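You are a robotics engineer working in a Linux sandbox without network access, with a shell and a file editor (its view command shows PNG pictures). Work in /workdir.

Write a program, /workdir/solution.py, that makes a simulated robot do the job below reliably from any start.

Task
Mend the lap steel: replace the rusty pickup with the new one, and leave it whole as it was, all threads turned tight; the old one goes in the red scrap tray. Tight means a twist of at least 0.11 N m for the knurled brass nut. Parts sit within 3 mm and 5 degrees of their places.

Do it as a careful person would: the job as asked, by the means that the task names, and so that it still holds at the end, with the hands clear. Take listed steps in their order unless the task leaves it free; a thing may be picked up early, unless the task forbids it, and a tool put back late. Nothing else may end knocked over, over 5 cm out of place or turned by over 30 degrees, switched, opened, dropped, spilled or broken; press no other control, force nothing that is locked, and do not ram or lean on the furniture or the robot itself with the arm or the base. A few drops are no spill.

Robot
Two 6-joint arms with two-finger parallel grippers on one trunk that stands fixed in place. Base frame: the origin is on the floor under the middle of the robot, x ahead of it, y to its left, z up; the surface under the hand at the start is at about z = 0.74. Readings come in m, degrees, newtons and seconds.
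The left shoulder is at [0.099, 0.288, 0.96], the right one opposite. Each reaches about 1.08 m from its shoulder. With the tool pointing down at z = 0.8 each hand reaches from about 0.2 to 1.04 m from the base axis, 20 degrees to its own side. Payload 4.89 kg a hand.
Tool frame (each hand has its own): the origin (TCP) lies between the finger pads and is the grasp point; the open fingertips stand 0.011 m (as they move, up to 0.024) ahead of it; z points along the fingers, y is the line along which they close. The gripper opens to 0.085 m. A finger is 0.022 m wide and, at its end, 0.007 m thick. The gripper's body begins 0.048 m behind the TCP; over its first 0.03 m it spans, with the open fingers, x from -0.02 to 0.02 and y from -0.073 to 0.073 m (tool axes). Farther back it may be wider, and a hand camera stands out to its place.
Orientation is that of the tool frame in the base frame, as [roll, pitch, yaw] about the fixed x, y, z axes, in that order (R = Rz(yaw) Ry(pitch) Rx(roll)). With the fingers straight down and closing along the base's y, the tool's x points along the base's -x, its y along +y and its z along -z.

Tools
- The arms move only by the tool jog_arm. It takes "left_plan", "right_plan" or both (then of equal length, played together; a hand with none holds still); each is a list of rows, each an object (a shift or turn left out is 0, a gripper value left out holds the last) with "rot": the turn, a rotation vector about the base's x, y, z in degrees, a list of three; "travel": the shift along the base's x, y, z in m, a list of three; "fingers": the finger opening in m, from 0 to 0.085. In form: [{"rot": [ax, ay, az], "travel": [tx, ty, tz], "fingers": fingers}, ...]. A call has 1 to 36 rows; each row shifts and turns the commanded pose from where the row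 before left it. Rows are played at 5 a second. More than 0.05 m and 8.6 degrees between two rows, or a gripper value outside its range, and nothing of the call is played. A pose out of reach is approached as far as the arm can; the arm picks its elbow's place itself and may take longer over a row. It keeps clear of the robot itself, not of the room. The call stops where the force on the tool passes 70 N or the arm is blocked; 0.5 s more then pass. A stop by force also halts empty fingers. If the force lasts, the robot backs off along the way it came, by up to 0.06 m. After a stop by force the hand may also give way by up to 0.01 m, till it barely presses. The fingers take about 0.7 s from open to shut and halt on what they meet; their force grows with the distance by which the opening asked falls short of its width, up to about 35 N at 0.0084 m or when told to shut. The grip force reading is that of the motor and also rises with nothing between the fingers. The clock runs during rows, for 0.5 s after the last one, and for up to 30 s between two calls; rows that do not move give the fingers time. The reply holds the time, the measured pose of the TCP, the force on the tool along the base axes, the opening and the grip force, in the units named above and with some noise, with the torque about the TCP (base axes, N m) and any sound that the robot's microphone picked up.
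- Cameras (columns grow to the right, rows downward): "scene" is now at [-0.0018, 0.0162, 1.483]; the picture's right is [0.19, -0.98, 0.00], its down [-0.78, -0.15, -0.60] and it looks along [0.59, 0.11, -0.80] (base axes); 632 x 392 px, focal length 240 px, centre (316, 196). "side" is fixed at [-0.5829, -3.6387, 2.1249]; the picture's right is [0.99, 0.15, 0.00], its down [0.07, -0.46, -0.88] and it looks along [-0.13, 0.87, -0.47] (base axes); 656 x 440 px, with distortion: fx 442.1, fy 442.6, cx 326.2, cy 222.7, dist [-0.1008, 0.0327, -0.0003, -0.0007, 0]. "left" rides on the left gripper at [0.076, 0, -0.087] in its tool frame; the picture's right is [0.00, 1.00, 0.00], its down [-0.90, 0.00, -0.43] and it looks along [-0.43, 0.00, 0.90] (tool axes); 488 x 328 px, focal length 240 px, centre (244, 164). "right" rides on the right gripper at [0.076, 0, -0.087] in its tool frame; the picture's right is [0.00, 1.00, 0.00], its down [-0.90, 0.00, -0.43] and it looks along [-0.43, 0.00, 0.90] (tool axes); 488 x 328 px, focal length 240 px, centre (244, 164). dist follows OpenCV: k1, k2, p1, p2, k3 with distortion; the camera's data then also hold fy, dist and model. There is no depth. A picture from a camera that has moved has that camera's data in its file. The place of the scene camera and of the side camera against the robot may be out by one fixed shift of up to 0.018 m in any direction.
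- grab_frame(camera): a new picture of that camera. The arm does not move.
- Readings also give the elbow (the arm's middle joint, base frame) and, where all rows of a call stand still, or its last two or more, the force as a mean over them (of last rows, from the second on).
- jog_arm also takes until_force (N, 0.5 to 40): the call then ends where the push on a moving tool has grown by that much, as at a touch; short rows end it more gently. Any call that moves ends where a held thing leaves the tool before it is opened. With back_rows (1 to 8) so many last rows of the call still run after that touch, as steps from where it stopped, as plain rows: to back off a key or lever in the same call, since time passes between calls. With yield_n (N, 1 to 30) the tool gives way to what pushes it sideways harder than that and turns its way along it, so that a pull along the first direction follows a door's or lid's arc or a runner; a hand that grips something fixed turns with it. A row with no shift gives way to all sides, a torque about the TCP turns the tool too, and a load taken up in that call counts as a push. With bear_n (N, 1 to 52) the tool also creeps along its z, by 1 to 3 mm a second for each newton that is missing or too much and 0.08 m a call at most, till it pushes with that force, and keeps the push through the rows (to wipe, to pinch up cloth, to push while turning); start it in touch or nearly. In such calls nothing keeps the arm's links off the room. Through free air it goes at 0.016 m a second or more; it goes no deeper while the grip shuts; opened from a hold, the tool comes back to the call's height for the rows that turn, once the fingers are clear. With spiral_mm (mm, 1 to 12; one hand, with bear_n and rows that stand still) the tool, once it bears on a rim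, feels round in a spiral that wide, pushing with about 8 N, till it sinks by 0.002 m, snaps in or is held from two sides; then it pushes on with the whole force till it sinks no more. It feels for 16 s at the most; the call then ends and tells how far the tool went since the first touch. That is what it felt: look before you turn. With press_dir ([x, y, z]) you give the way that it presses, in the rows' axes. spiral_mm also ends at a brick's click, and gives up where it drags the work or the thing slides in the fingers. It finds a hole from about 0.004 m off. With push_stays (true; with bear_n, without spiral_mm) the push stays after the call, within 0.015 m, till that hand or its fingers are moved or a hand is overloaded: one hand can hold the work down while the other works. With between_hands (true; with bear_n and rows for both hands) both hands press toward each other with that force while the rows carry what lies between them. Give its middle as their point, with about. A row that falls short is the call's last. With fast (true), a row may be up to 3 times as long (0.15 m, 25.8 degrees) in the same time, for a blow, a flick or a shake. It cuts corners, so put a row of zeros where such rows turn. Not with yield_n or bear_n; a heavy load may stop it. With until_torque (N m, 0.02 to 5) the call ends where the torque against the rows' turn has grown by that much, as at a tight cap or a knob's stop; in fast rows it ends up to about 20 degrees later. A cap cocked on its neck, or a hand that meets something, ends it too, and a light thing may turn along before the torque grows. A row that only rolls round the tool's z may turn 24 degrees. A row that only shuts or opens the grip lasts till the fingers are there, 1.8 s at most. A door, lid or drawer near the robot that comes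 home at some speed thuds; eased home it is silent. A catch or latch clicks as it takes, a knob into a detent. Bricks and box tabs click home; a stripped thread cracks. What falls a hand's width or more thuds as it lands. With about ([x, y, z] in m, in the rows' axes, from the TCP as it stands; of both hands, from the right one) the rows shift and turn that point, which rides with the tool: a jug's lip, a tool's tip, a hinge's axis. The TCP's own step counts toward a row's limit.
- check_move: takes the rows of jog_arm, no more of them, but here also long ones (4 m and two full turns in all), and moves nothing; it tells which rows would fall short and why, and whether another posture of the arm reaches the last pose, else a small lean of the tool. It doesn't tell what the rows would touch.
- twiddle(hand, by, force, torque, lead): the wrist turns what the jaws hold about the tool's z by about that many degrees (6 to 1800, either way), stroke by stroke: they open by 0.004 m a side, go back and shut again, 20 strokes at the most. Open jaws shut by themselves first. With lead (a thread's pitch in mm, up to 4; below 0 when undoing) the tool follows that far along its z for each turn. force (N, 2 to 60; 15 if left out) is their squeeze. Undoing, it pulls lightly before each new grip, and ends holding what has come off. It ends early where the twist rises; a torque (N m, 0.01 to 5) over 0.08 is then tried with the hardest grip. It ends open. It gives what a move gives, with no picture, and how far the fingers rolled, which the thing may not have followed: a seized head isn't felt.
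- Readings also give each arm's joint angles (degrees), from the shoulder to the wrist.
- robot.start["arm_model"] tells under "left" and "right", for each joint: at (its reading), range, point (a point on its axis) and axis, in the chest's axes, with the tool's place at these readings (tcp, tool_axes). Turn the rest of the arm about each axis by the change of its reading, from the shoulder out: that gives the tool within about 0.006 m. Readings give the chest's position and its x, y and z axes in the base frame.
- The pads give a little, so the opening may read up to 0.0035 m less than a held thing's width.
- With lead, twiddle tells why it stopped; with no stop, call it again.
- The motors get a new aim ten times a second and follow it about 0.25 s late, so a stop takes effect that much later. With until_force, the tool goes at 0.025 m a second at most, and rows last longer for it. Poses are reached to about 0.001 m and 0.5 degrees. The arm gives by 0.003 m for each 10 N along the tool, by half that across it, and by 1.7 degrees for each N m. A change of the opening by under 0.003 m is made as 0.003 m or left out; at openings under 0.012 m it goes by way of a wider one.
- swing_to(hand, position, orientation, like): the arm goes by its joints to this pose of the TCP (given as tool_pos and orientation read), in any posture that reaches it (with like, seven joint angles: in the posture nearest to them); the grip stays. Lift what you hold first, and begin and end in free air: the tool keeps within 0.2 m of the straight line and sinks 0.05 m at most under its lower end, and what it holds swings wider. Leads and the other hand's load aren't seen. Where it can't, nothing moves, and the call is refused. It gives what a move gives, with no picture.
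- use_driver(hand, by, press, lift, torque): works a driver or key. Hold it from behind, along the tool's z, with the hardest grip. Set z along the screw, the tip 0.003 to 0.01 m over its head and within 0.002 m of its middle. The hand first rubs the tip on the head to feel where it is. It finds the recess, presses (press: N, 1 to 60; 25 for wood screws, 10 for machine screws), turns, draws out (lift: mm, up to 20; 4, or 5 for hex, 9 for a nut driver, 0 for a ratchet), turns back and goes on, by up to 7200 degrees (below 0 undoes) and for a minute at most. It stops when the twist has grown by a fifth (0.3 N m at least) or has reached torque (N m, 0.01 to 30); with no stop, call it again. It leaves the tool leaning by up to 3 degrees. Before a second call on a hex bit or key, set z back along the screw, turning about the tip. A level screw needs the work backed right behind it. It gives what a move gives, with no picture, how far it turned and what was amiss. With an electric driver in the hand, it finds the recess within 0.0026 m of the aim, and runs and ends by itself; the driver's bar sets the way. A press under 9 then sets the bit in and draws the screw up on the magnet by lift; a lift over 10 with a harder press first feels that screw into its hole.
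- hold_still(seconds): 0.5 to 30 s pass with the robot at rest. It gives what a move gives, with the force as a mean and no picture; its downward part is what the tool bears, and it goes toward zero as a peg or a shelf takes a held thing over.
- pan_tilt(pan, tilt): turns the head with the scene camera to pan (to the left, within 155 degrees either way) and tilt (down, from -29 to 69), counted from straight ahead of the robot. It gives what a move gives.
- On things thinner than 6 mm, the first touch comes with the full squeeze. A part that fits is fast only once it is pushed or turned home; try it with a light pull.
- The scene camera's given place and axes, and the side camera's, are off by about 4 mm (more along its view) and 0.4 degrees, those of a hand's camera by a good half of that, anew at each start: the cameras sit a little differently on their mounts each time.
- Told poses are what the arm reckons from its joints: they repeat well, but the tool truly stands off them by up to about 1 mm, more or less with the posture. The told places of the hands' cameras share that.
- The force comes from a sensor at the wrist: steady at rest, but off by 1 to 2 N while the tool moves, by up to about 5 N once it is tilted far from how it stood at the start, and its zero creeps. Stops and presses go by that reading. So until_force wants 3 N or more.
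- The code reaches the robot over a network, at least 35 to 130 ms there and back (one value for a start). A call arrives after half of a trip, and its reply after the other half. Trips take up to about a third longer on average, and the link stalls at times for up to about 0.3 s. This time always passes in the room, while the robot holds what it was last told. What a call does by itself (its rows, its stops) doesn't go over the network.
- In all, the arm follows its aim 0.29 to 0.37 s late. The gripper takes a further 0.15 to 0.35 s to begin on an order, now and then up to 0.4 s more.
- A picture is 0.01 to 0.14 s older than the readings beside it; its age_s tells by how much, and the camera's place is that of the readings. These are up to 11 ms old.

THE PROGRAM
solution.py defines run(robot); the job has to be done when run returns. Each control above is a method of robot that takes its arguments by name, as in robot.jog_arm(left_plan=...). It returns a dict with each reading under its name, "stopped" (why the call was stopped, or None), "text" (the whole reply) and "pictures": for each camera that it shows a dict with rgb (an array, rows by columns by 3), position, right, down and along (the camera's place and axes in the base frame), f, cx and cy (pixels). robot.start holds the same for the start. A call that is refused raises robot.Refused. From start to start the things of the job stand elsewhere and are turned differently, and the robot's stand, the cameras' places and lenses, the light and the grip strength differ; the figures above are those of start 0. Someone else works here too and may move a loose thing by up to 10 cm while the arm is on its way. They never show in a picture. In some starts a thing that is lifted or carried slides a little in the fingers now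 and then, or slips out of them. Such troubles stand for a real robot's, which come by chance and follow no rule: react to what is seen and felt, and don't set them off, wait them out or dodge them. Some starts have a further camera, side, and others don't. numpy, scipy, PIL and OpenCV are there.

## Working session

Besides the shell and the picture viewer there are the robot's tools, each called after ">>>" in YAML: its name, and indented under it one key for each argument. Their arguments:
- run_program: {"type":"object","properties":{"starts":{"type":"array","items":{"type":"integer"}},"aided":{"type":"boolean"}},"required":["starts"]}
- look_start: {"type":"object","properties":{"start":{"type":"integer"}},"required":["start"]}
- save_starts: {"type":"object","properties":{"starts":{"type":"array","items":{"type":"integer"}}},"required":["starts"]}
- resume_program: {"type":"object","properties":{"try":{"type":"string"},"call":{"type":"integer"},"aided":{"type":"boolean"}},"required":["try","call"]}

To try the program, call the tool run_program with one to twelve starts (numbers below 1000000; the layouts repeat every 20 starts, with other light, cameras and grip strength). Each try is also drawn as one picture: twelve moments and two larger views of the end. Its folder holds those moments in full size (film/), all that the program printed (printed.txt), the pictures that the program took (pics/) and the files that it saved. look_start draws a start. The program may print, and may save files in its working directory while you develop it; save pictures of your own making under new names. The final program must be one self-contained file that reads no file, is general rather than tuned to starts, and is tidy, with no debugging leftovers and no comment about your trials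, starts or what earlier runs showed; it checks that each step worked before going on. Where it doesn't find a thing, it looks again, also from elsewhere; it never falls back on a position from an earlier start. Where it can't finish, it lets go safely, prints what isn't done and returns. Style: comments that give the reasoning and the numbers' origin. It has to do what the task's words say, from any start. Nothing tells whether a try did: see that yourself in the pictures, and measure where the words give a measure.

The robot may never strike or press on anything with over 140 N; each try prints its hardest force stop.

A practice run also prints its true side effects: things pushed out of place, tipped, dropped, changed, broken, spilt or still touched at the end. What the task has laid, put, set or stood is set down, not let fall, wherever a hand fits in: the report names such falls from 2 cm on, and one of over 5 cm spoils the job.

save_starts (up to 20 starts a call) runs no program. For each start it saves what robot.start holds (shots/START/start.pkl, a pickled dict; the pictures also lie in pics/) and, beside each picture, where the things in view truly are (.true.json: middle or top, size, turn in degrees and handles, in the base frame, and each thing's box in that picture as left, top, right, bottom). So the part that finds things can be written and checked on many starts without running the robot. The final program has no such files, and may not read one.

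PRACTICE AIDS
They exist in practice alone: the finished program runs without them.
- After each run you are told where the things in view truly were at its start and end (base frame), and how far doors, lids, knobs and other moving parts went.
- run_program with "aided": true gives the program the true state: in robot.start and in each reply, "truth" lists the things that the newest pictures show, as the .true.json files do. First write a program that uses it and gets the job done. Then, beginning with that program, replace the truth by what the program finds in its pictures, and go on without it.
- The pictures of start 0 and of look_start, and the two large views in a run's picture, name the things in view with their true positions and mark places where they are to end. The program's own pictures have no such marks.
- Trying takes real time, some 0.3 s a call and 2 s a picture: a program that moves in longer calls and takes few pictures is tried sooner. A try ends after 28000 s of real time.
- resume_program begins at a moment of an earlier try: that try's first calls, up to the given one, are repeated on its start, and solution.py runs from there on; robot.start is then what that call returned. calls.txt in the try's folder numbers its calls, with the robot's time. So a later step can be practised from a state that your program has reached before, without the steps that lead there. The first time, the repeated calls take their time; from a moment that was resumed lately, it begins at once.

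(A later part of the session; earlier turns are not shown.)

View /workdir/dev/end049.png

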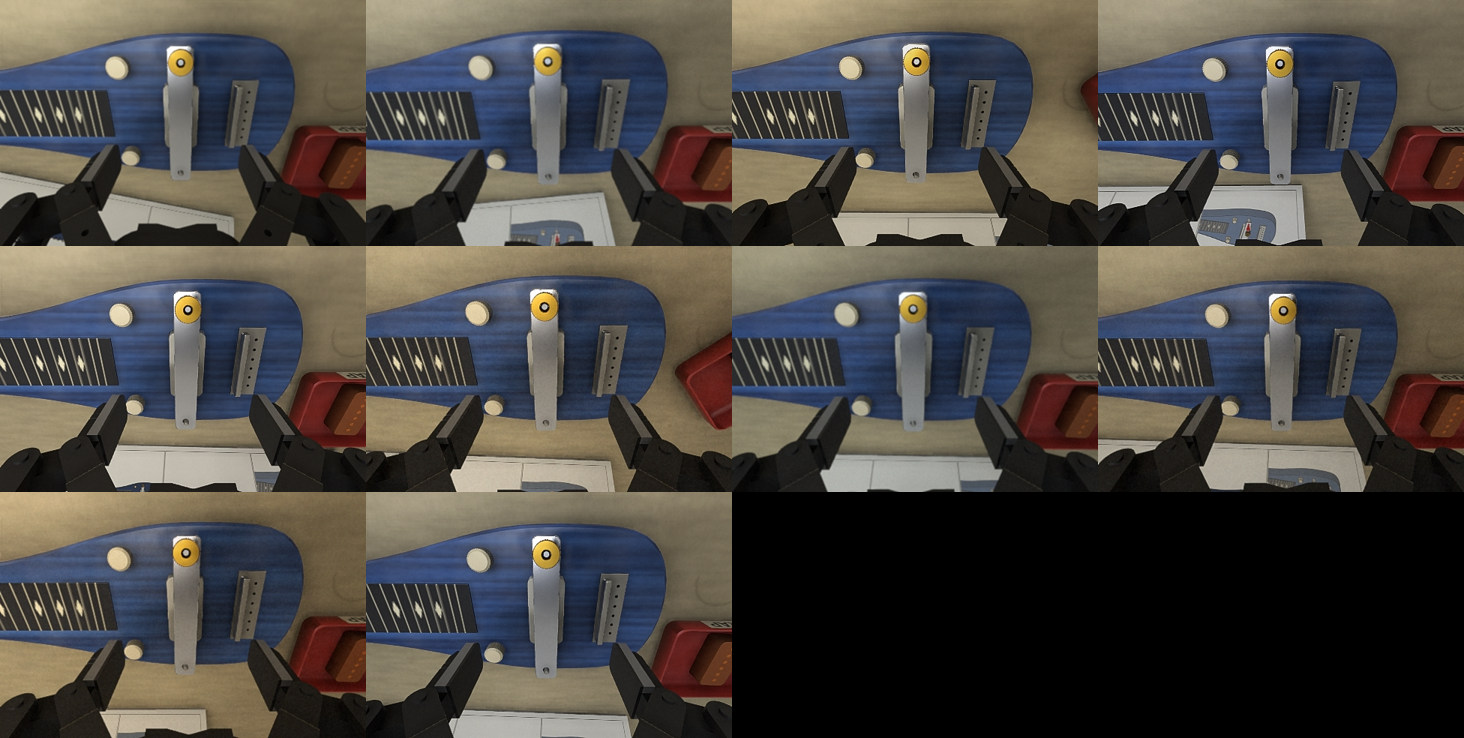

